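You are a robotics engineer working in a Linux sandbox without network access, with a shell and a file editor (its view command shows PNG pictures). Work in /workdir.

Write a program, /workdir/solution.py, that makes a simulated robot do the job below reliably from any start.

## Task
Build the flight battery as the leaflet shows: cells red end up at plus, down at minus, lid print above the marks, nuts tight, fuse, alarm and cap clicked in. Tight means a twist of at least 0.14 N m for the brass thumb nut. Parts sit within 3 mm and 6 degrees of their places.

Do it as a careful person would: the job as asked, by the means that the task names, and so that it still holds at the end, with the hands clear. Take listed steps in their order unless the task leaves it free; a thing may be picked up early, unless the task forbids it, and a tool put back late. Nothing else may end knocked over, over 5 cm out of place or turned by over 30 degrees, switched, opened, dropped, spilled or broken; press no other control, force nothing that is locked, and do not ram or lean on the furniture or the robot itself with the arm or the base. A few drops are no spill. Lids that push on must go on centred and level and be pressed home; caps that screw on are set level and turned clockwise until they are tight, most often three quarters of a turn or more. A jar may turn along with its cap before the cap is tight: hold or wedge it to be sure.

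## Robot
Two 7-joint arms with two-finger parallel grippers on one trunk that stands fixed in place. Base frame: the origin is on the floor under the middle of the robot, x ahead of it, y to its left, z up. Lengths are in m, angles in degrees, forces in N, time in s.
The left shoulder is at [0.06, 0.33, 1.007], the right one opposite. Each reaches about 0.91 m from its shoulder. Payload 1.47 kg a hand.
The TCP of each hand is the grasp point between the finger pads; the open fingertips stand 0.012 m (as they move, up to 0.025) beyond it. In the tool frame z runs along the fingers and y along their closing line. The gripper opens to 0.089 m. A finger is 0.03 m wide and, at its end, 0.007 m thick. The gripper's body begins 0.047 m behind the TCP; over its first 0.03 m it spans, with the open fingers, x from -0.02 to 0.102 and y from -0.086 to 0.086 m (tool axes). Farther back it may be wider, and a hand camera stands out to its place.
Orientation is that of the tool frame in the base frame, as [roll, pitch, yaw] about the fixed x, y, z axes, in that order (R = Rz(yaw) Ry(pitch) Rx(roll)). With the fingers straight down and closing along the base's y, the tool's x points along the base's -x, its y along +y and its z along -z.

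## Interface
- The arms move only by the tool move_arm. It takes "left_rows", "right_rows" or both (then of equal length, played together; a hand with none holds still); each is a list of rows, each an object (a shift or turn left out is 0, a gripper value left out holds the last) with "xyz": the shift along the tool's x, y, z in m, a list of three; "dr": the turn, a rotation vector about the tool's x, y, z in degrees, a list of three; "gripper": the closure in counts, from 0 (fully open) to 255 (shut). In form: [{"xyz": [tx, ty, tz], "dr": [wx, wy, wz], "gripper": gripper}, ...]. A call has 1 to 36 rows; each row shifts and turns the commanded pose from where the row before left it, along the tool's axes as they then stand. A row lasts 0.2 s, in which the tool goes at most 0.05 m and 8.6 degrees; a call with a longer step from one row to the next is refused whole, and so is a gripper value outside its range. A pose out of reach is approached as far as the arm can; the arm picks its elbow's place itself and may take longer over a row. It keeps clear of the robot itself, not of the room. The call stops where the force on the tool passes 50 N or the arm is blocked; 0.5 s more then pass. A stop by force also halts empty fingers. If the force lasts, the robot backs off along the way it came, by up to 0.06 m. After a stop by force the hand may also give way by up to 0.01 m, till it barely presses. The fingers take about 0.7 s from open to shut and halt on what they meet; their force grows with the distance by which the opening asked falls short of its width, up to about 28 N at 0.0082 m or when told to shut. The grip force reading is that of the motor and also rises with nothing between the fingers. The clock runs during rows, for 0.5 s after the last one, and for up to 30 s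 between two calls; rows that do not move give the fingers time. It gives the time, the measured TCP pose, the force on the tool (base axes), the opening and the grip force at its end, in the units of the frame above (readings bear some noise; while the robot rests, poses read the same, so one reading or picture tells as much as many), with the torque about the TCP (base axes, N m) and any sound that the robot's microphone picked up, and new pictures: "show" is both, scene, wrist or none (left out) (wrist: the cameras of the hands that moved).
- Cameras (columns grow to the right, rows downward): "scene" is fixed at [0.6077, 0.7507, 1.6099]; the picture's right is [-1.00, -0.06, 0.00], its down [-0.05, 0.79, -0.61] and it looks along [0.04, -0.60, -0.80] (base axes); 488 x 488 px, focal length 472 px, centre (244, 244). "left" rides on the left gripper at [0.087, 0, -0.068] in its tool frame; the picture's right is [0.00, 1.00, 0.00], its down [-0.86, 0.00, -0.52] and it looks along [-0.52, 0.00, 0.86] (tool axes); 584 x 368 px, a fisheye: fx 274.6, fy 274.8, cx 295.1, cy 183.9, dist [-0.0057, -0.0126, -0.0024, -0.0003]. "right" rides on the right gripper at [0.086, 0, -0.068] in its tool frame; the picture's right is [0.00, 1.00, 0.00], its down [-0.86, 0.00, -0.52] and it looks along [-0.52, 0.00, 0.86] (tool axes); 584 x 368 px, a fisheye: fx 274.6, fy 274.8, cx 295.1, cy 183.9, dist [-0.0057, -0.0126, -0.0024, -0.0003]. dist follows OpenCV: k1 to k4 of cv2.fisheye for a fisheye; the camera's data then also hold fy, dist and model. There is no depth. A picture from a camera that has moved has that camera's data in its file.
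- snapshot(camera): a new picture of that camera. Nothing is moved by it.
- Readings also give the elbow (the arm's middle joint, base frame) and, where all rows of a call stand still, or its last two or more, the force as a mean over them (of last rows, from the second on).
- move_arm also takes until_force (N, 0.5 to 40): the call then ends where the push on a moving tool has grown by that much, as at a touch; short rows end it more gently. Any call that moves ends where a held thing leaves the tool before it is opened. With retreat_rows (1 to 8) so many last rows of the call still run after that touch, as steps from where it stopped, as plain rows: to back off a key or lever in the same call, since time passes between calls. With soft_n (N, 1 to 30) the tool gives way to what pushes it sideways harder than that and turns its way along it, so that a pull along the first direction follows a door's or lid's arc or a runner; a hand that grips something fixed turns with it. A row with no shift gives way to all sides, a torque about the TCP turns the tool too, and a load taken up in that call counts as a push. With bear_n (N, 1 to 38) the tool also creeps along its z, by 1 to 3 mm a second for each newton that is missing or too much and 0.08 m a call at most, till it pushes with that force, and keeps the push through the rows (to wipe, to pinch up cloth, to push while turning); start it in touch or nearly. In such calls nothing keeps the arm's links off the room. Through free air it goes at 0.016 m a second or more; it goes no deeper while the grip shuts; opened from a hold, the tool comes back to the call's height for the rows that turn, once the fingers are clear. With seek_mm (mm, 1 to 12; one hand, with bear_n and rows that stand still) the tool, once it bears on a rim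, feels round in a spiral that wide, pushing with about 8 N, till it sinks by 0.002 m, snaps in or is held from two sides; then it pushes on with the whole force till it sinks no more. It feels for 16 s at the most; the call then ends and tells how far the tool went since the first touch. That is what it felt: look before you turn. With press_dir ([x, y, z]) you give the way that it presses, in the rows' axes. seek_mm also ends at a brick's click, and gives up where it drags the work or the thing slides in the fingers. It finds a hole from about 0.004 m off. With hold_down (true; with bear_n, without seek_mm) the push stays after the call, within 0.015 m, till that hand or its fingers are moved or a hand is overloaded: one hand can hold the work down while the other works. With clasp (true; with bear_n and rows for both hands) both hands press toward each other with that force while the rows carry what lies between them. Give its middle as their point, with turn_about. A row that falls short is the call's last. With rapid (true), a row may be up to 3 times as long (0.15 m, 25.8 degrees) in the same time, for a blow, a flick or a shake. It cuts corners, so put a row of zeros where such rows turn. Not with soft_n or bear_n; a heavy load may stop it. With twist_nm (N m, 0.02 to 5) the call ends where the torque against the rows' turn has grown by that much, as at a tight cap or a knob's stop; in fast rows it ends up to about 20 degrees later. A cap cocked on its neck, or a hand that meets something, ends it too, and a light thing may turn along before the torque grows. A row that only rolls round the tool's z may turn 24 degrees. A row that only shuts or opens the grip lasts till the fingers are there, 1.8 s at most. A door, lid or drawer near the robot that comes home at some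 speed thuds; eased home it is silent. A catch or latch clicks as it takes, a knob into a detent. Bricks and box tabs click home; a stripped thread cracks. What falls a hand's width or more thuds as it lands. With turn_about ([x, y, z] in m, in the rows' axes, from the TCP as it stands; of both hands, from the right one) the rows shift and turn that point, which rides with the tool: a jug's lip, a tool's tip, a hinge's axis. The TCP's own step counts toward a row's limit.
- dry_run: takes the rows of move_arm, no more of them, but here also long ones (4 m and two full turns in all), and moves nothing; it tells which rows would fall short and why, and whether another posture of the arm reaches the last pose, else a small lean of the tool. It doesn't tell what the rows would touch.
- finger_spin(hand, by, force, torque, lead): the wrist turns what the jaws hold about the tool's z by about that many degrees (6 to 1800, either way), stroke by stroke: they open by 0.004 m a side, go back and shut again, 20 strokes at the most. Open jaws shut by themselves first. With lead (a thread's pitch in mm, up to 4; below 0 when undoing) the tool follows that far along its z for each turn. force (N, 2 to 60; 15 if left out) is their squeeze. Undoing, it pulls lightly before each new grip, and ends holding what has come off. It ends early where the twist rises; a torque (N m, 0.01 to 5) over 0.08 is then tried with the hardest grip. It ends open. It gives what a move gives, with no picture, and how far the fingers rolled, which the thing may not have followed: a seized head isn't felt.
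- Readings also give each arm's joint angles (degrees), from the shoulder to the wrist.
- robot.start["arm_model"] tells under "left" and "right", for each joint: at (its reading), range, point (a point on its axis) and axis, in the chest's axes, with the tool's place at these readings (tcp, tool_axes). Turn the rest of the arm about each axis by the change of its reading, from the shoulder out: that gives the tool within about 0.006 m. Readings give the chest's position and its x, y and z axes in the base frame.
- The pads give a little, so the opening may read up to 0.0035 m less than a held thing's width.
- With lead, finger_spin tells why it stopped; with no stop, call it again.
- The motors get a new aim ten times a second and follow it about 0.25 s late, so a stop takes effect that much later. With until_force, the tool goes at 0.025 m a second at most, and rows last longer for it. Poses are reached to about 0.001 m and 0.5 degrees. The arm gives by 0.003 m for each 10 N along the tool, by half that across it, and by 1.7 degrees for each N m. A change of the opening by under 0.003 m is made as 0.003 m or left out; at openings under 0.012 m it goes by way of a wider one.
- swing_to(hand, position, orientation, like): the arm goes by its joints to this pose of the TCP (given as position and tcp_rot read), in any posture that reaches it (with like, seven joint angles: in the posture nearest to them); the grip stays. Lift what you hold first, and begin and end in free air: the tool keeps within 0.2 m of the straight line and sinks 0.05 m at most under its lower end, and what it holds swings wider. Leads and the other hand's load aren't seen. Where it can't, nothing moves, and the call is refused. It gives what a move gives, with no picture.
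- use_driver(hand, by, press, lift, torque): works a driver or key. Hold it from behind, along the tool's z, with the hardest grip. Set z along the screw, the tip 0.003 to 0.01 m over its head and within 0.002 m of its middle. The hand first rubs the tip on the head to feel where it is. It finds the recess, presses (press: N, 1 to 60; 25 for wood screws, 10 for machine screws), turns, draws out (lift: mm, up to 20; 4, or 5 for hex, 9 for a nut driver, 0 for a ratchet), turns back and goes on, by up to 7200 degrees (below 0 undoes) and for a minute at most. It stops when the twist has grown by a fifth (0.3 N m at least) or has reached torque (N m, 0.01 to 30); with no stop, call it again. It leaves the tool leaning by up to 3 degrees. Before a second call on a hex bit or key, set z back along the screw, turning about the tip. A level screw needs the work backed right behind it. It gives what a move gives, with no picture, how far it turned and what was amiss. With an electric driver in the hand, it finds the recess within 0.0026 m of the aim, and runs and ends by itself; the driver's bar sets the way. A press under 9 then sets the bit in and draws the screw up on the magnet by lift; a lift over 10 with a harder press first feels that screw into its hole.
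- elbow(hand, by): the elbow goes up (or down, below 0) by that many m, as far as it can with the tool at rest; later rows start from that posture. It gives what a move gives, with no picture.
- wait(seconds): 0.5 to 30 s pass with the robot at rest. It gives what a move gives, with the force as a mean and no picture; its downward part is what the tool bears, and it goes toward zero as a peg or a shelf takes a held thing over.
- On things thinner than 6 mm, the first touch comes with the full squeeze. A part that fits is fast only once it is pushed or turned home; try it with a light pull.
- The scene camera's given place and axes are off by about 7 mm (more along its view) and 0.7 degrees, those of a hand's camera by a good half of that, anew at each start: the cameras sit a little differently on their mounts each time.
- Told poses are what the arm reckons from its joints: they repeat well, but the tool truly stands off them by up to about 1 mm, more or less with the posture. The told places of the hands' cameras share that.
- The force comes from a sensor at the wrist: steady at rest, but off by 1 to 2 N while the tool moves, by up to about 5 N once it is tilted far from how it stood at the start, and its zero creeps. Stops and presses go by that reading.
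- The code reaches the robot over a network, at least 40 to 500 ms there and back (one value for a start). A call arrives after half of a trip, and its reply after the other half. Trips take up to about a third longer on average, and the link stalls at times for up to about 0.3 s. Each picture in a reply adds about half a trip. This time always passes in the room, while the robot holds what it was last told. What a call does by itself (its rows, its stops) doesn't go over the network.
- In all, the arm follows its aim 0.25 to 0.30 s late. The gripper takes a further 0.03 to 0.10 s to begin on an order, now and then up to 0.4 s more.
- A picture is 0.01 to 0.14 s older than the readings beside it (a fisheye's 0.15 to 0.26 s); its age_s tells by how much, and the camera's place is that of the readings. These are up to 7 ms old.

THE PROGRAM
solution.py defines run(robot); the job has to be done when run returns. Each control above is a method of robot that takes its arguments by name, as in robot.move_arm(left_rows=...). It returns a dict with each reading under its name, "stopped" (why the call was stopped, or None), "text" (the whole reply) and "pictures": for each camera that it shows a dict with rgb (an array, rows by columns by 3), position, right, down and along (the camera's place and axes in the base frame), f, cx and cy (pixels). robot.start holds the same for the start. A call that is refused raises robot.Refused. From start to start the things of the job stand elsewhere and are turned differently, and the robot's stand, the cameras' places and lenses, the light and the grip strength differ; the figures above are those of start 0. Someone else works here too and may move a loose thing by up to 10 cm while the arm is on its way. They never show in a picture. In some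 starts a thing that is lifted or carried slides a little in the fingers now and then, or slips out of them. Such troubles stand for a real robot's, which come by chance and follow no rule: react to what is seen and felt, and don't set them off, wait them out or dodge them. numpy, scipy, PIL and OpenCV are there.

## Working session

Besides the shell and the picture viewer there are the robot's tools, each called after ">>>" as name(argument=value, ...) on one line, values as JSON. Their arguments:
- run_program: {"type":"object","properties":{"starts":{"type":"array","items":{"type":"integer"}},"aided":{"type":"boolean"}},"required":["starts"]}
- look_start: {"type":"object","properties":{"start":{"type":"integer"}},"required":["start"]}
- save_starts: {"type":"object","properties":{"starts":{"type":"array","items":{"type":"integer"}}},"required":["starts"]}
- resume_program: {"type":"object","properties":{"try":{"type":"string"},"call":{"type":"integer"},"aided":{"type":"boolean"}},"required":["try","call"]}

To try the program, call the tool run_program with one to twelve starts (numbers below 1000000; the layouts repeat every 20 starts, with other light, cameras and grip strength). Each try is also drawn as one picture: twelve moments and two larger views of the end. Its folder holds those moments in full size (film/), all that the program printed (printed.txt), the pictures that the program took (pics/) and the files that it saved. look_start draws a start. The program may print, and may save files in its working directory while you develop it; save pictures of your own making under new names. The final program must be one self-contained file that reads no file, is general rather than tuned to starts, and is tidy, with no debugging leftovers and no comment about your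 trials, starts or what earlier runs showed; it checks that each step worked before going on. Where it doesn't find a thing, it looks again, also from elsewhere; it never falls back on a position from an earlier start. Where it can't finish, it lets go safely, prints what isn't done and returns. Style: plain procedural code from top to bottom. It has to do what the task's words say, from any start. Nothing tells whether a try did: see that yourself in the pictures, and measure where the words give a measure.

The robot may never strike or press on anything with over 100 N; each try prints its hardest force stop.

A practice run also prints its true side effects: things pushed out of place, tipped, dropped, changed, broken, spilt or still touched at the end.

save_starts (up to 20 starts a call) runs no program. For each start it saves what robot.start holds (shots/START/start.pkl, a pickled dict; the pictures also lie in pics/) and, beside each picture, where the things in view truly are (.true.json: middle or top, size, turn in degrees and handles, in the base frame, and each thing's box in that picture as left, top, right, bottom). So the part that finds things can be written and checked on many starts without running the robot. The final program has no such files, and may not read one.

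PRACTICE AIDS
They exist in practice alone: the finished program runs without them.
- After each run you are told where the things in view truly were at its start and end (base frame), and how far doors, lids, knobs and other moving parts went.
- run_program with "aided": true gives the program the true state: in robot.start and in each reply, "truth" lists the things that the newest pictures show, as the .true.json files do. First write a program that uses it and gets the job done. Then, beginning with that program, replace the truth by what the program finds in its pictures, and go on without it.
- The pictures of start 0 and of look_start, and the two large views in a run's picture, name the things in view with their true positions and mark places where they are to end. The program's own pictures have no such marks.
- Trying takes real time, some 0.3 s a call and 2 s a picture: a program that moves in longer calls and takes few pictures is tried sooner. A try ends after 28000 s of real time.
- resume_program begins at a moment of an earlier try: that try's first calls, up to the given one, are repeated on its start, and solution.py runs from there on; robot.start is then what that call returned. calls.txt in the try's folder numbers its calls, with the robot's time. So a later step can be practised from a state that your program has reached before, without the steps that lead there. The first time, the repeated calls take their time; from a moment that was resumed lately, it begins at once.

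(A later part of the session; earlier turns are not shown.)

```bash
cd /workdir/dev; cat src/e_grasps.py
```

```text
# ---------------------------------------------------------------- choosing grips

def pinch(spot, axis, width, depth, cost=0.0, fitting=True):
    """A place where the pads may bear on a part, and how far up the pads it should lie."""
    return {"spot": np.array(spot) * MM, "axis": axis, "width": width * MM, "depth": depth * MM,
            "cost": cost, "fitting": fitting}


PINCHES = {
    "base": [*[pinch((x, 0, 14), Y, 42, 5) for x in (-33, 33)], *[pinch((x, 0, 46), Y, 42, 7, 2) for x in (-87, 87)]],
    "rack": [pinch((0, -45, 14), axis, 31.2, 3) for axis in (X, Y)],
    "cell": [pinch((0, 0, z), Y, 21, 7) for z in (8, 62)],
    "grid": [pinch((0, 0, 6), Y, 28, 4), *[pinch((x, 0, 19), X, 22, 5, 2, False) for x in (-88, 88)]],
    "link": [pinch((0, 0, 11.5), Y, 5.6, 4), pinch((0, 0, 10), X, 18, 3.5, 1), pinch((0, 0, 0.6), X, 42, 4, 3, False)],
    "panel": [pinch((x, 0, 83), Y, 3, 6, abs(x) / 20) for x in (0, -42, 42)],
    "lid": [pinch((0, 0, 7), Y, 42, 5), pinch((SOCKETS["alarm"], 0, 17), X, 24, 2.2, 3, False)],
    "nut": [pinch((0, 0, 10), Y, 20, 5)],
    "fuse": [pinch((0, 0, 13), X, 29, 4, 0.3), pinch((0, 0, 13), Y, 8, 6), pinch((0, 0, 6.2), Z, 27.6, 3, 2, False)],
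    "alarm": [pinch((0, 0, 13), X, 23.6, 5, 0.3), pinch((0, 0, 13), Y, 13.6, 6), pinch((0, 0, 7.6), Z, 27.6, 4, 2, False)],
    "cap": [pinch((0, 0, 10), X, 18.6, 4, 0.3), pinch((0, 0, 10), Y, 10, 6), pinch((0, 0, 4.5), Z, 23, 3.5, 2, False)],
}
# These lift a long part that has fallen over, and leave room for the other hand to take it.
PASSING_PINCHES = {
    "grid": [hold for x in (-68, -45, 45, 68) for hold in
             (pinch((x, 0, 5), Y, 28, 4), *[pinch((x, y, 5), Z, 10, 5) for y in (-10, 10)])],
    "lid": [hold for x in (-70, -45, 45, 70) for hold in
            (pinch((x, 0, 6), Y, 42, 4), *[pinch((x, y, 6), Z, 12, 5) for y in (-16, 16)])],
    "panel": [pinch((0, 0, 44.5), Z, 89, 0.3),
              *[pinch((x, 0, z), Y, 3, 5) for x in (-73, 73) for z in (6, 44.5, 83)]],
}
# Where on the pad a pinch may lie: mm across it, the share of the pinch's depth, and a cost.
PAD_PLACES = [*[(across, share, abs(across + 1) / 12 + 1.5 * (1 - share))
                for across in (-11.5, -7, 0, 5, 9) for share in (1, 0.6)],
              (-13.5, 0.6, 2), (11, 0.6, 2), (-14.5, 0.35, 2.8), (12, 0.35, 2.8)]


@lru_cache(maxsize=None)
def grips_of(kind, passing=False):
    """All the tool's poses in a part's frame that put a pinch between the pads."""
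    grips = []
    choices = (PASSING_PINCHES[kind], range(0, 360, 15), PAD_PLACES[4:6]) if passing else (
        PINCHES[kind], range(0, 360, 6), PAD_PLACES)
    for hold, angle, (across, share, cost), sign in product(*choices, (1, -1)):
        along = turn(hold["axis"], angle) @ (Y if hold["axis"] is Z else -Z)
        rotation = np.c_[np.cross(sign * hold["axis"], along), sign * hold["axis"], along]
        position = hold["spot"] + rotation @ (-across * MM, 0, share * hold["depth"] - tip_at(hold["width"]))
        pose = frame(position, rotation)
        if gap(hand_shape(round(hold["width"] / MM) + 1), pose, shape_of(kind)["skin"], MM) > 0:
            fitting = hold["fitting"] and (kind != "nut" or angle == across == 0)
            grips.append({**hold, "kind": kind, "pose": pose, "cost": hold["cost"] + cost, "fitting": fitting})
    return grips


def symmetries(kind):
    """The turns that leave a part as it is."""
    step = {"cell": 15, "nut": 15, "base": 360, "lid": 360, "rack": 360}.get(kind, 180)
    return np.array([frame(rotation=turn(Z, angle)) for angle in range(0, 360, step)])


def pick_variants(thing):
    """The poses that a thing might as well have."""
    pose, kind = thing["pose"], thing["kind"]
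    if kind in ("cell", "nut"):
        pose = pose @ frame(rotation=turn(Z, np.degrees(np.arctan2(pose[2, 1], pose[2, 0])) if abs(pose[2, 2]) < 0.98
                                          else -np.degrees(np.arctan2(pose[1, 0], pose[0, 0])) * pose[2, 2]))
    elif kind == "panel" and pose[2, 2] < 0:
        pose = flipped(thing["shape"], pose, X, 180)
    return pose @ symmetries(kind)


def effort(hand, poses, width, approach=0.07 * Z):
    """A first cost for tool poses, from their lean and reach, also at the start of the approach to them.
    It is endless where a corner would be in the table."""
    tip = tip_at(width) / MM
    corners = np.array([(-15.5, 0, tip), (12.2, 0, tip), (15, 0, tip - 1.2), (118, 0, -56), (-63, 0, -78)]) * MM
    usable = ((poses[..., 2, :3] @ corners.T).min(-1) + poses[..., 2, 3] > TABLE) & (poses[..., 2, 2] < 0.05)
    costs, poses = np.full(usable.shape, np.inf), poses[usable]
    lean = np.degrees(np.arccos(np.clip(-poses[:, 2, 2], -1, 1)))
    reach = np.maximum(stretch(hand, poses), stretch(hand, frame(approach) @ poses))
    costs[usable] = np.where(reach < 0.988, (lean / 40) ** 1.5 + 20 * np.maximum(reach - 0.94, 0), np.inf)
    return costs


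def way_out(pose):
    """The direction nearest to straight up in which open fingers leave what is between them."""
    return unit(Z - pose[2, 1] * pose[:3, 1] - abs(pose[2, 1]) * pose[:3, 2])


def hand_room(width, pose, cloud, rises=(0,)):
    shape = hand_shape(round(width / MM))
    room = height_of(shape, pose)
    for rise in rises:
        if room > 0:
            room = min(room, gap(shape, shifted(pose, rise * way_out(pose)), cloud, 4 * MM))
    return room


def best_stand(hand, grip, poses, parts, cloud, costs, limit):
    """The cheapest of the tool poses that the hand reaches with room to open: its cost, index and opening.
    Each pose has the part's pose that goes with it."""
    best, skin = (limit, None, None), shape_of(grip["kind"])["skin"]
    order = np.argsort(costs)[:np.count_nonzero(costs < limit)][:120]
    order = order[height_of(hand_shape(round(grip["width"] / MM)), poses[order]) > 0.7 * MM] if len(order) else order
    for k in order[:12]:
        if costs[k] >= best[0] or hand_room(grip["width"], poses[k], cloud) < 0.5 * MM:
            continue
        with_part = np.r_[cloud, carry(parts[k], skin)]
        plays = np.array([2.5, 5, 8, 11]) * MM
        rooms = np.array([hand_room(grip["width"] + 2 * play, poses[k], with_part, (0, 0.008, 0.02, 0.04)) for play in plays])
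        rooms = np.minimum(rooms[:-1], 3 * MM) * np.where(rooms[1:] > 0.5 * MM, 1, 0.5)
        room, play = max(zip(rooms, plays), key=lambda pair: pair[0] + 0.1 * pair[1])
        cost = costs[k] + 0.4 * (3 - room / MM)
        angles = posture(hand, poses[k]) if room > 0.5 * MM and cost < best[0] else None
        if angles is not None and cost + strain(angles) < best[0] and arm_gap(hand, angles, cloud) > 0.01:
            best = cost + strain(angles), k, grip["width"] + 2 * play
    return best


def is_alike(one, other):
    twist = twist_between(one["pose"], other["pose"])
    return one["kind"] == other["kind"] and np.linalg.norm(twist[:3]) < 0.02 and np.linalg.norm(twist[3:]) < 20 * DEGREE


def disfavour(hand, grip):
    return sum(1.5 for old in shunned if old["hand"] == hand and is_alike(old["grip"], grip))


def plan_transfer(thing, goals, goal_costs, way_in=None):
    """The best hand and grip to take a thing and set it at one of the goals, or None. A part that is to be
    fitted there has a way in, and needs a grip that is good for that."""
    starts = pick_variants(thing)
    fitting, approach = way_in is not None, 0.07 * Z if way_in is None else way_in
    cosines = (np.einsum("sij,gij->sg", starts[:, :3, :3], goals[:, :3, :3]) - 1) / 2
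    turning = np.maximum(np.arccos(np.clip(cosines, -1, 1)) / DEGREE - 35, 0) / 90
    cloud, options = cloud_of(all_but(thing)), []
    for hand, grip in product(HANDS, grips_of(thing["kind"])):
        picks = effort(hand, starts @ grip["pose"], grip["width"]) + grip["cost"]
        if picks.min() < np.inf and (grip["fitting"] or not fitting):
            picks += disfavour(hand, grip)
            places = effort(hand, goals @ grip["pose"], grip["width"], approach) + goal_costs
            least = (turning + places).min(1)
            options.append(((picks + least).min(), hand, grip, picks, places, least))
    best, plan = 40, None
    for bound, hand, grip, picks, places, least in sorted(options, key=lambda option: option[0]):
        if bound > best - 0.4:
            break
        taking = partial(best_stand, hand, grip, starts @ grip["pose"], [thing["pose"]] * len(starts), cloud)
        cost, start, _ = taking(picks + least, best)
        if start is None:
            continue
        cost, goal, release = best_stand(hand, grip, goals @ grip["pose"], goals, cloud,
                                         places + turning[start], best - cost + least[start])
        if goal is None:
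            continue
        cost, start, opening = taking(picks + cost + turning[:, goal] - turning[start, goal], best)
        if start is not None:
            best, plan = cost, {"hand": hand, "grip": grip, "opening": opening, "release": release, "cost": cost,
                                "pick": inverse(thing["pose"]) @ starts[start] @ grip["pose"], "goal": goals[goal]}
    return plan


def resting_places(thing, rotations, spots, margin, others):
    """For each rotation and spot, the pose in which a thing rests there on the bare table or a bare board,
    and the room that it has, where that is over the margin."""
    shape, boards = thing["shape"], [other for other in others if other["kind"] in BOARDS]
    holders = cloud_of(boards)
    cloud = np.r_[cloud_of(other for other in others if other["kind"] not in BOARDS),
                  holders[holders[:, 2] > TABLE + 11 * MM]]
    for rotation, spot in product(rotations, spots):
        pose = frame((*spot, TABLE), rotation) @ frame(-shape["middle"])
        corners = carry(pose, shape["corners"])
        level = TABLE if corners[:, 0].min() > 0.51 and np.abs(corners[:, 1]).max() < 0.56 else np.nan
        for board in boards:
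            plate = board["shape"]["blocks"][0]
            beyond = (np.abs(carry(inverse(board["pose"]), corners)[:, :2]) - plate["half"][:2]).max(1)
            level += 2 * plate["half"][2] if beyond.max() < -5 * MM else 0 if beyond.min() > 8 * MM else np.nan
        pose = shifted(pose, (level - corners[:, 2].min()) * Z)
        if np.isfinite(level) and (room := gap(shape, pose, cloud, 0.07)) > margin:
            yield pose, room


def staging_goals(thing, pose, up):
    """Ways to let go of a thing so that it comes to rest as in this pose, turned any way, with their costs.
    A side that should be up and is not had best point at the robot: a leaning hand can take it from there.
    A plug does not stay upright."""
    shape, goals, costs = thing["shape"], [], []
    middle = frame(carry(pose, shape["middle"]))
    turns = np.array([middle @ frame(rotation=turn(Z, yaw)) @ inverse(middle)
                      for yaw in range(0, 360, 20 if is_small(thing) else 180)])
    lean = {"link": 22, "nut": 12, "cell": 5}.get(thing["kind"], 0) * (pose[2, :3] @ up > 0.9)
    for axis, angle in [(X, 0), *product((X, Y), (-lean / 2, lean / 2, -lean, lean) if lean else ())]:
        leaning = flipped(shape, pose, axis, angle)
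        upright_cost = 20 if thing["kind"] in SOCKETS else 1.5 * abs(angle) / max(lean, 1)
        for drop in (0, 3, 6):
            poses = turns @ shifted(leaning, (drop * MM - height_of(shape, leaning)) * Z)
            ups = poses[:, :3, :3] @ up
            goals += list(poses)
            costs += list(np.where(ups[:, 2] > 0.9, upright_cost, 10 + 6 * (ups[:, 0] > -0.7)) + drop / 4)
    return goals, np.array(costs)


def staging_choices(thing, up, target, keep_off=0.0):
    """Goals for a thing with the wanted side up, or else on its side, at a few free places in front of the robot,
    and their costs. Places with room beside the target are best."""
    long, goals, costs = not is_small(thing), [], []
    spots = [spot for spot in product(np.arange(0.55, 0.75, 0.03), np.arange(-0.54, 0.55, 0.03))
             if np.linalg.norm(spot - target[:2]) > keep_off]
    side = X if thing["kind"] in ("cell", "nut") else Y
    stays_up = long or (thing["pose"][2, :3] @ up > 0.8 and thing["kind"] not in SOCKETS)

    def price(pose, room):
        return (4 * abs(pose[1, 3] - target[1]) + 5 * abs(pose[0, 3] - 0.57) + 25 * (0.07 - room)
                + 3 * (apart(pose, thing["pose"]) < 0.05))

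    for rest in [up] if stays_up else [up, side, -side]:
        rotations = [turn(Z, yaw) @ turn_onto(rest, Z) for yaw in ((50, 70, 90, 110, 130) if long else (0,))]
        places, kept = resting_places(thing, rotations, spots, 0.012 if long else 0.025, all_but(thing)), []
        for pose, room in sorted(places, key=lambda place: price(*place)):
            if len(kept) < (14 if long else 5) and all(apart(pose, other) > (0.06 if long else 0.13) for other in kept):
                kept.append(pose)
                more_goals, more_costs = staging_goals(thing, pose, up)
                goals, costs = goals + more_goals, np.r_[costs, more_costs + price(pose, room)]
    require(goals, f"there is no room to set the {thing['kind']} down")
    return np.array(goals), costs


def plan_staging(thing, up, goals, way_in):
    """A plan to set a part down such that it can be fitted from there or stood up, or failing that, elsewhere."""
    stages, costs = staging_choices(thing, up, goals[0][:3, 3])
    before, tried = thing["pose"], []
    upright = (stages[:, 2, :3] @ up > 0.9) & (thing["kind"] not in SOCKETS)
    while len(tried) < 6 and (plan := plan_transfer(thing, stages, costs)):
        thing["pose"] = settled(thing["shape"], plan["goal"])
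        sequel = plan_transfer(thing, goals, np.zeros(len(goals)), way_in) or (
            thing["pose"][2, :3] @ up < 0.9 and upright.any() and plan_transfer(thing, stages[upright], costs[upright]))
        thing["pose"] = before
        if sequel:
            return plan
        tried.append(plan)
        costs = np.where([sameness(thing["kind"], stage, plan["goal"]) < 0.03 for stage in stages], np.inf, costs)
    return tried[0] if tried else None


def plans_at(hand, thing, grips, poses, approach):
    """Ways for a hand to hold a thing in one of these poses: two at most for each pinch, either way round."""
    cloud, plans = cloud_of(all_but(thing)), []
    costs = [effort(hand, poses @ grip["pose"], grip["width"], approach) + grip["cost"] for grip in grips]
    for k in np.argsort([cost.min() for cost in costs]):
        grip = grips[k]
        rivals = [plan["grip"] for plan in plans
                  if plan["grip"]["spot"] is grip["spot"] and plan["grip"]["pose"][:3, 1] @ grip["pose"][:3, 1] > 0]
        if len(rivals) < 2 and not any(is_alike(rival, grip) for rival in rivals):
            cost, best, opening = best_stand(hand, grip, poses @ grip["pose"], poses, cloud, costs[k], 9)
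            if best is not None:
                plans.append({"hand": hand, "grip": grip, "goal": poses[best], "opening": opening, "release": opening,
                              "cost": cost + disfavour(hand, grip)})
    return plans


def meeting_for(thing, plans):
    """A pose in the air in which two hands can hold a thing as their plans say, or None."""
    one, other = (plan["grip"]["pose"] for plan in plans)
    shapes = [hand_shape(round(plan["opening"] / MM)) for plan in plans]
    for back, ahead in ((0.04, 0), (0.02, 0), (0, 0), (0, 0.02), (0, 0.04)):
        if gap(shapes[0], one @ frame(-back * Z), carry(other @ frame(-ahead * Z), shapes[1]["skin"])) < 5 * MM:
            return None
    poses = np.array([frame(spot, turn(Z, yaw) @ turn(X, roll)) @ frame(-thing["shape"]["middle"])
                      for spot in product((0.55, 0.62, 0.69), (-0.25, -0.15, 0, 0.15, 0.25), (0.92, 0.98))
                      for yaw, roll in product(range(0, 360, 30), range(0, 360, 15))])
    costs = 3 * over_pack(poses[:, :3, 3]) + 10 * (poses[:, 2, 3] - TABLE)
    for plan in plans:
        stands = poses @ plan["grip"]["pose"]
        costs += effort(plan["hand"], stands, plan["opening"]) + 6 * side_of(plan["hand"]) * stands[:, 1, 2]
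    cloud, found = cloud_of(all_but(thing)), []
    for k in np.argsort(costs)[:min(np.isfinite(costs).sum(), 80)]:
        stands = [poses[k] @ plan["grip"]["pose"] for plan in plans]
        arms = [(plan["hand"], posture(plan["hand"], stand)) for plan, stand in zip(plans, stands)]
        if all(angles is not None and min(gap(shape, stand, cloud), height_of(shape, stand)) > 0.03
               for (_, angles), shape, stand in zip(arms, shapes, stands)):
            if arm_gap(*arms[0], np.r_[cloud, arm_skin(*arms[1])]) > 0.02 and arm_gap(*arms[1], cloud) > 0.02:
                found.append((costs[k] + sum(strain(angles) for _, angles in arms), k))
    return poses[min(found)[1]] if found else None


def plan_handover(thing, goals, way_in):
    """Plans for one hand to lift a fallen part and for the other to fit it, and the pose in which it changes
    hands. None if there are none."""
    kind, pairs = thing["kind"], []
    for hand in HANDS:
        pairs += product(plans_at(hand, thing, grips_of(kind, True), pick_variants(thing), 0.07 * Z),
                         plans_at(OTHER[hand], thing, [grip for grip in grips_of(kind) if grip["fitting"]], goals, way_in))
    for first, second in sorted(pairs, key=lambda pair: pair[0]["cost"] + pair[1]["cost"]):
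        if (meeting := meeting_for(thing, (first, second))) is not None:
            return ({**first, "pick": inverse(thing["pose"]) @ first["goal"] @ first["grip"]["pose"]},
                    {**second, "pick": second["grip"]["pose"]}, meeting)
    return None
```

```bash
cd /workdir/dev; cat src/f_handling.py
```

```text
# ---------------------------------------------------------------- taking stock

STOCK = {"tray": 1, "rack": 1, "base": 1, "lid": 1, "panel": 2, "cell": 6, "grid": 1,
         "fuse": 1, "cap": 1, "link": 3, "nut": 2, "alarm": 1}
OPEN = 0.0888
HELD_DOUBT = spread((1.5, 0.25, 1.5), (0.5, 3, 0.7))  # in the tool's axes: a held thing slides and turns along the pads
PACK_DOUBT = spread((2, 2, 0.7), (0.1, 0.1, 1))
VIEW_DOUBTS = [spread(0.15, 0.05), spread(1.5, 0.3)]  # of the working hand's camera and of the other one
WIDE_REACHES = (10, 6, 3, 2, 2, 1.5)


def of_kind(kind):
    return [thing for thing in things if thing["kind"] == kind]


def from_above(hand, x, y, height, heading=0):
    """The tool pose whose camera looks straight down on a place on the hand's own side."""
    return aimed(pointing(-heading * side_of(hand), 31), np.array([x, y * side_of(hand), TABLE]), height)


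def calibrate_camera(robot, hand):
    for x, y in ((0.55, 0.55), (0.75, 0.55), (0.55, 0.2), (0.65, 0.4)):
        if travel(robot, hand, from_above(hand, x, y, 0.35)):
            views = []
            for width in (0.012, 0.044, OPEN):
                set_opening(robot, hand, width)
                views += pictures(robot, hand)
            if calibrate(hand, views):
                return True
    return False


def look_over_table(robot, aside):
    views = []
    for hand in (hand for hand in HANDS if hand not in holding):
        park(robot, OTHER[hand])
        set_opening(robot, hand, OPEN)
        for x, y, heading in ((0.6, 0.42, 0), (0.82, 0.38, 0), (0.79, 0.12, 15), (0.58, 0.12, 15)):
            if any(travel(robot, hand, from_above(hand, x - aside, y + aside, height, heading)) for height in (0.29, 0.34)):
                views += pictures(robot, hand)
        park(robot, hand)
    return views


def is_there(group, views, doubt, least=0.55):
    """Whether the pictures show a group of things about where it should be; it is measured on the way."""
    before = [thing["pose"] for thing in group]
    views = views_of(views, middle_of(group[0]), group[0]["shape"]["radius"])
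    (good, count), = measure([group], views, [doubt], [spread(1, 0.3)] * len(views), WIDE_REACHES[is_small(group[0]) * 2:])
    there = good > least * (count + 10)
    for thing, pose in zip(group, before):
        thing["pose"] = thing["pose"] if there else pose
    return there


def host_of(place):
    return next(thing for thing in of_kind(place["host"]) if "fitted" in thing)


def place_pack(pose):
    """Puts the base level on the table at a pose, and all fitted parts on their seats."""
    base, = of_kind("base")
    base["pose"] = frame((*pose[:2, 3], TABLE), turn_onto(pose[:3, 2], Z) @ pose[:3, :3])
    for kind in ("grid", "lid", None):
        for thing in things:
            if thing.get("fitted") and kind in (thing["kind"], None):
                thing["pose"] = host_of(thing["fitted"])["pose"] @ thing["fitted"]["pose"]


def pack_with(host=None):
    """The fitted parts that show where the pack is, with this one or else the top one first."""
    place_pack(of_kind("base")[0]["pose"])
    parts = [thing for kind in ("lid", "grid", "base") for thing in of_kind(kind) if "fitted" in thing]
    return sorted(parts, key=lambda thing: thing is not host)


def find_pack(views):
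    """Finds the pack as far as it is built, after it may have been pushed aside."""
    if is_there(pack_with(), views, PACK_DOUBT):
        return
    parts, before = pack_parts(), of_kind("base")[0]["pose"]
    kind = f"pack of {len(parts)}"
    BLOCKS[kind] = [{**block, "mid": carry(inverse(before) @ part["pose"], block["mid"])}
                    for part in sorted(parts, key=lambda part: list(BLOCKS).index(part["kind"]))
                    for block in part["shape"]["blocks"]]
    things[:] = all_but(*parts)
    expect(views, things)
    found = search(kind, views, before[:3, 3], 0.2)
    things.extend(parts)
    pose = require(found, "the pack is not to be seen")["pose"]
    place_pack(pose @ frame(rotation=turn(Z, 180 * (pose[:3, 0] @ before[:3, 0] < 0))))


def find_leaflet(views):
    """Adds the leaflet, which leans at the back of the table, to what the hands keep off."""
    foot = find_border(views, np.arange(0.78, 1.08, 2 * MM), 0.424)
    if foot is not None:
        things[:] = [*all_but(*of_kind("leaflet")), new_thing("leaflet", foot @ frame(rotation=turn(Y, 30)))]


def take_stock(robot, aside):
    """Looks over the whole table, and finds all that is not where it was or has not been found yet."""
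    views = look_over_table(robot, aside)
    find_leaflet(views)
    things[:] = [thing for thing in things if "fitted" in thing or thing["kind"] == "leaflet"
                 or is_there([thing], views, PACK_DOUBT if stands_level(thing["kind"]) else spread(1, 1))]
    if pack_parts():
        find_pack(views)
    expect(views, things)
    for kind, count in STOCK.items():
        side = {"tray": -1, "rack": 1}.get(kind, 0)
        while len(of_kind(kind)) < count and (thing := search(kind, views, np.array([0.7, 0.35 * side]), 0.33 if side else 1)):
            things.append(thing)
            for view in views:
                paint(view, thing)
    boards = [thing for thing in things if thing["kind"] in BOARDS]
    measure([[board] for board in boards], views, [spread((8, 8, 0.3), (0.2, 0.2, 4))] * len(boards), reaches=(6, 4, 3, 2))


def close_views(robot, thing, count):
    """Pictures of a thing from nearby and from different sides."""
    spot, views = middle_of(thing), []
    marks = carry(thing["pose"], thing["shape"]["skin"])
    marks = marks[marks[:, 2] > spot[2]]
    marks = marks[::max(len(marks) // 30, 1)]

    def wish(sights):
        earlier = [unit(view["camera"][:3, 3] - spot) for view in views]
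        return 4 * np.abs(sights[:, 2] - 0.7) + sum(4 * np.maximum(sights @ sight - 0.4, 0) for sight in earlier)

    for hand in sorted(HANDS, key=lambda hand: np.linalg.norm(shoulder(hand) - spot)):
        if len(views) < count and hand not in holding:
            park(robot, OTHER[hand])
            set_opening(robot, hand, OPEN)
            while len(views) < count and take_viewpoint(robot, hand, viewpoints(
                    hand, spot, 0.135 + 0.45 * thing["shape"]["radius"], wish, marks, all_but(thing))):
                views += pictures(robot, hand)
    return views


def flatten(thing):
    """Takes a panel that seems to lie nearly flat to lie quite flat."""
    flat = settled(thing["shape"], thing["pose"])
    if thing["kind"] == "panel" and abs(flat[2, 1]) > 0.9 and sameness("panel", flat, thing["pose"]) < 4 * MM:
        thing["pose"] = flat


def inspect(robot, thing):
    """Finds a loose thing's pose from nearby, also if it has been shifted. Gives the pictures."""
    kind = thing["kind"]
    for _ in range(3):
        views, spot = close_views(robot, thing, 2 if kind in ("cell", "panel") else 3), middle_of(thing)
        require(views, f"no camera gets near the {kind}")
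        things[:] = all_but(thing)
        expect(views, things)
        found = thing_near(kind, views, spot, [thing["pose"]])
        if found["match"] < 0.4 or found["fit"] < 0.55:
            found = require(search(kind, views, spot, 0.14), f"the {kind} is not where it was")
        thing["pose"] = found["pose"]
        things.append(thing)
        flatten(thing)
        if np.linalg.norm(middle_of(thing) - spot) < 0.03:
            return views
    raise Setback(f"the {kind} does not stay put")


# ---------------------------------------------------------------- taking and setting down

def feel_way(robot, hand, goal, force=5):
    """Moves to a pose, slowly at the end, until it is there or something is felt. Gives the distance left."""
    way = goal[:3, 3] - tool(hand)[:3, 3]
    if np.linalg.norm(way) < 9 * MM or not move(robot, hand, shifted(goal, -6 * MM * unit(way)), pace=3 * MM,
                                                until_force=force):
        move(robot, hand, goal, pace=1 * MM, until_force=force)
    return (goal[:3, 3] - tool(hand)[:3, 3]) @ unit(way)


def commanded(hand):
    return aims.get(hand, tool(hand))


def rise(robot, hand, height):
    """Draws open fingers up and off what is between them."""
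    pose = commanded(hand)
    move(robot, hand, shifted(pose, height * way_out(pose)), pace=0.01)


def tilt_in(robot, hand, stand):
    """Gets the fingers round a plate that is as wide as they open: one goes down beside it and pushes it square,
    then the other is rolled down and pressed past its far edge."""
    tip = frame((0, OPEN / 2, tip_at(OPEN)))

    def rolled(aside, depth, angle):
        return stand @ tip @ frame((0, aside * MM, depth), turn(X, angle)) @ inverse(tip)

    move(robot, hand, rolled(4, -0.02, 5), pace=0.01)
    depth = 2 * MM - feel_way(robot, hand, rolled(4, 2 * MM, 5), 2.5)
    move(robot, hand, *[rolled(-3 - k / 4, depth, 5 - k) for k in range(6)], pace=MM)
    move(robot, hand, rolled(-9, depth + 3 * MM, 0), rolled(-9, depth, 0), pace=0.5 * MM, until_force=20)


def grasp(robot, thing, plan, views):
    """Takes hold of a thing as planned, after a last look from just above it."""
    hand, grip, kind = plan["hand"], plan["grip"], thing["kind"]
    shunned.append(plan)
    sounds.clear()
    park(robot, OTHER[hand])
    set_opening(robot, hand, OPEN)
    stand = thing["pose"] @ plan["pick"]
    require(any(travel(robot, hand, shifted(stand, height * way_out(stand))) for height in (0.05, 0.08)),
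            f"there is no clear way to the {kind}")
    last, expected = pictures(robot, hand), thing["pose"]
    (good, count), = measure([[thing]], last, [spread(2, 2)])
    thing["pose"] = expected
    require(good >= 0.45 * count, f"the {kind} is not where it was")
    measure([[thing]], last + views, [spread(3, 4)], [spread(0.15, 0.05)] + [spread(0.8, 0.3)] * len(views))
    flatten(thing)
    stand = thing["pose"] @ plan["pick"]
    set_opening(robot, hand, plan["opening"])
    move(robot, hand, shifted(stand, 0.04 * way_out(stand)))
    if grip["width"] > OPEN:
        tilt_in(robot, hand, stand)
    left = 0 if grip["width"] > OPEN else feel_way(robot, hand, stand)
    if left < 2.5 * MM:
        if left > 0.7 * MM:
            rise(robot, hand, 0.7 * MM)
        set_opening(robot, hand, squeeze_of(grip))
    width = readings[hand + "_gripper_width"]
    if left >= 2.5 * MM or not max(squeeze_of(grip) + 1.5 * MM, grip["width"] - 4 * MM) < width < grip["width"] + 5 * MM:
        let_go(robot, hand, plan["opening"])
        raise Setback(f"the fingers did not close on the {kind}")
    off = twist_between(tool(hand), stand)[:3] * (1, 0, 1)
    holding[hand] = {"thing": thing, "grip": grip, "pose": frame(off) @ inverse(grip["pose"])}


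def pick(robot, thing, plan, views):
    hand = plan["hand"]
    grasp(robot, thing, plan, views)
    thing["origin"] = tool(hand) @ holding[hand]["pose"]
    require(not move(robot, hand, shifted(commanded(hand), 0.016 * Z), pace=4 * MM)
            and not move(robot, hand, raised(hand, commanded(hand), 0.025), pace=0.01), f"the {thing['kind']} is stuck")


def let_go(robot, hand, opening):
    holding.pop(hand, None)
    set_opening(robot, hand, opening)
    rise(robot, hand, 0.045)


def tool_for(hand, goal):
    """The tool pose that has the held thing at a goal."""
    return goal @ inverse(holding[hand]["pose"])


def follow_slide(hand, views):
    """Finds by its colours how the held thing has slid and turned between the pads."""
    thing, pads = holding[hand]["thing"], tool(hand) @ frame(0.015 * Z)
    expect(views, all_but(thing))
    score, steps = scorer(thing["shape"], views, middle_of(thing)), np.arange(-3, 4)
    for shift, angle in ((4 * MM, 12 * DEGREE), (2 * MM, 4 * DEGREE), (1 * MM, 1.5 * DEGREE)):
        slides = twisted(np.array([(x * shift, 0, z * shift, 0, a * angle, 0) for x, z, a in product(steps, repeat=3)]))
        poses = pads @ slides @ inverse(pads) @ thing["pose"]
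        thing["pose"] = poses[score(poses)[0].argmax()]


def centred(pose, grip):
    """The nearest pose in the tool frame that has the grip's pinch square and midway between the pads."""
    axis = pose[:3, :3] @ grip["axis"]
    rotation = turn_onto(axis, np.sign(axis[1]) * Y) @ pose[:3, :3]
    return frame(carry(pose, grip["spot"]) * (1, 0, 1) - rotation @ grip["spot"], rotation)


def measure_held(hand, views, others=(), doubts=()):
    """Measures the held thing in the fingers, and other groups with it. Gives the share of each that fits."""
    thing, results = holding[hand]["thing"], []
    thing["pose"] = tool(hand) @ centred(holding[hand]["pose"], holding[hand]["grip"])
    before = [other["pose"] for other in things]
    for slid in (False, True):
        if slid:
            set_poses(before)
            follow_slide(hand, views)
        fits = measure([[thing], *others], views, [HELD_DOUBT, *doubts], VIEW_DOUBTS[:len(views)], WIDE_REACHES,
                       [tool(hand)[:3, :3]] + [np.eye(3)] * len(others))
        results.append((fits[:, 0] / (fits[:, 1] + 5), [other["pose"] for other in things]))
        if results[0][0][0] > 0.72 and apart(thing["pose"], tool(hand) @ holding[hand]["pose"]) < 2 * MM:
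            break
    shares, poses = max(results, key=lambda result: result[0][0])
    set_poses(poses if shares[0] > 0.3 else before)
    holding[hand]["pose"] = inverse(tool(hand)) @ thing["pose"]
    return shares


def set_poses(poses):
    for thing, pose in zip(things, poses):
        thing["pose"] = pose


def set_down(robot, hand, goal, release):
    """Carries the held thing to a goal on the table and leaves it there."""
    require(any(travel(robot, hand, shifted(tool_for(hand, goal), height * Z)) for height in (0.04, 0.08)),
            "there is no clear way to set a part down")
    measure_held(hand, pictures(robot, hand))
    stand = tool_for(hand, goal)
    stand = shifted(stand, max(MM - height_of(hand_shape(round(release / MM)), stand), -0.5 * MM) * Z)
    move(robot, hand, shifted(stand, 0.035 * Z))
    feel_way(robot, hand, stand, 4)
    let_go(robot, hand, release)


def transfer(robot, thing, views, plan):
    """Takes a thing and sets it down as planned."""
    pick(robot, thing, require(plan, f"no grip on the {thing['kind']} is within reach"), views)
    set_down(robot, plan["hand"], plan["goal"], plan["release"])
    shunned.pop()


def hand_over(robot, thing, views, first, second, meeting):
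    """Lifts a thing with one hand and passes it to the other."""
    hand = first["hand"]
    pick(robot, thing, first, views)
    require(travel(robot, hand, tool_for(hand, meeting)), f"there is no clear way to pass the {thing['kind']} on")
    measure_held(hand, pictures(robot, hand))
    grasp(robot, thing, second, [])
    let_go(robot, hand, first["opening"])
    park(robot, hand)


def free_shift(thing, cloud, cost_of):
    """The cheapest shift over the table on which a thing meets nothing."""
    margin = min(gap(thing["shape"], thing["pose"], cloud), 0.01) - MM
    shifts = [x * X + y * Y for x, y in product(np.arange(-0.136, 0.137, 0.008), repeat=2)]
    shift = next(shift for shift in sorted(shifts, key=cost_of) if all(
        gap(thing["shape"], shifted(thing["pose"], share * shift), cloud) > margin for share in np.arange(8, 0, -1) / 8))
    require(np.linalg.norm(shift) > MM, f"there is no room to slide the {thing['kind']}")
    return shift


def beyond_reach(spot):
    """How much too far out a place lies for an upright hand."""
    return max(min(np.linalg.norm((spot - shoulder(hand))[:2]) for hand in HANDS) - 0.68, 0)


def drag(robot, thing):
    """Draws a fallen part with shut fingertips to where a hand has more room to take it."""
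    cloud, spot = cloud_of(all_but(thing)), middle_of(thing)
    tall, low = cloud[cloud[:, 2] > TABLE + 0.03][::5, :2], cloud[cloud[:, 2] > spot[2]][::5]
    shift = free_shift(thing, cloud, lambda shift: (
        abs(np.linalg.norm(shift) - 0.03) + 5 * (beyond_reach(spot + shift) + max(0.57 - spot[0] - shift[0], 0))
        - 4 * min(np.linalg.norm(tall - (spot + shift)[:2], axis=1).min(), 0.12)
        - 4 * gap(thing["shape"], shifted(thing["pose"], shift), low, 0.025)))
    top = spot + (0.2 - cast(thing["shape"]["blocks"], carry(inverse(thing["pose"]), spot + 0.2 * Z),
                             -thing["pose"][2:3, :3])[0].clip(0, 0.2)) * Z
    stands = np.array([frame(top + 0.012 * Z, pointing(heading, lean, roll)) @ frame(-tip_at(0) * Z)
                       for heading, lean, roll in product(range(-180, 180, 30), (5, 20, 35), range(-180, 180, 30))])
    for hand in sorted(HANDS, key=lambda hand: np.linalg.norm(shoulder(hand) - spot)):
        costs = effort(hand, stands, 0, shift + 0.04 * Z)
        park(robot, OTHER[hand])
        set_opening(robot, hand, 0)
        for stand in stands[np.argsort(costs)[:np.isfinite(costs).sum()]]:
            if (all(gap(hand_shape(0), shifted(stand, share * shift - 0.012 * Z), cloud) > 2 * MM for share in (0, 0.5, 1))
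                    and travel(robot, hand, shifted(stand, 0.03 * Z))):
                move(robot, hand, shifted(stand, -0.02 * Z), pace=1.5 * MM, until_force=3)
                move(robot, hand, shifted(tool(hand), shift), pace=4 * MM, bear_n=5, press_dir=(-tool(hand)[2, :3]).tolist())
                thing["pose"] = shifted(thing["pose"], shift)
                return rise(robot, hand, 0.04)
    raise Setback(f"no hand gets at the {thing['kind']}")


def put_away(robot, hand):
    """Lifts the held thing clear and sets it down on a free place. A long part may go back where it was."""
    thing, grip, cloud = holding[hand]["thing"], holding[hand]["grip"], obstacles(hand)
    stands = [shifted(commanded(hand), height * Z) for height in (0, 0.03, 0.06, 0.09, 0.12)]
    move(robot, hand, next((stand for stand in stands if room_at(hand, stand, cloud) > 0.015), stands[-1]), pace=5 * MM)
    park(robot, OTHER[hand])
    measure_held(hand, pictures(robot, hand))
    goals, costs = staging_choices(thing, thing.get("up", Z), middle_of(thing))
    if not is_small(thing) and "origin" in thing:
        goals, costs = np.r_[goals, [thing["origin"]]], np.r_[costs, 0 if thing["kind"] == "panel" else 10]
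    stands = tool_for(hand, goals)
    _, best, release = best_stand(hand, grip, stands, goals, cloud_of(all_but(thing)),
                                  costs + effort(hand, stands, grip["width"]), 40)
    require(best is not None, f"the {thing['kind']} cannot be set down")
    set_down(robot, hand, goals[best], release)
```

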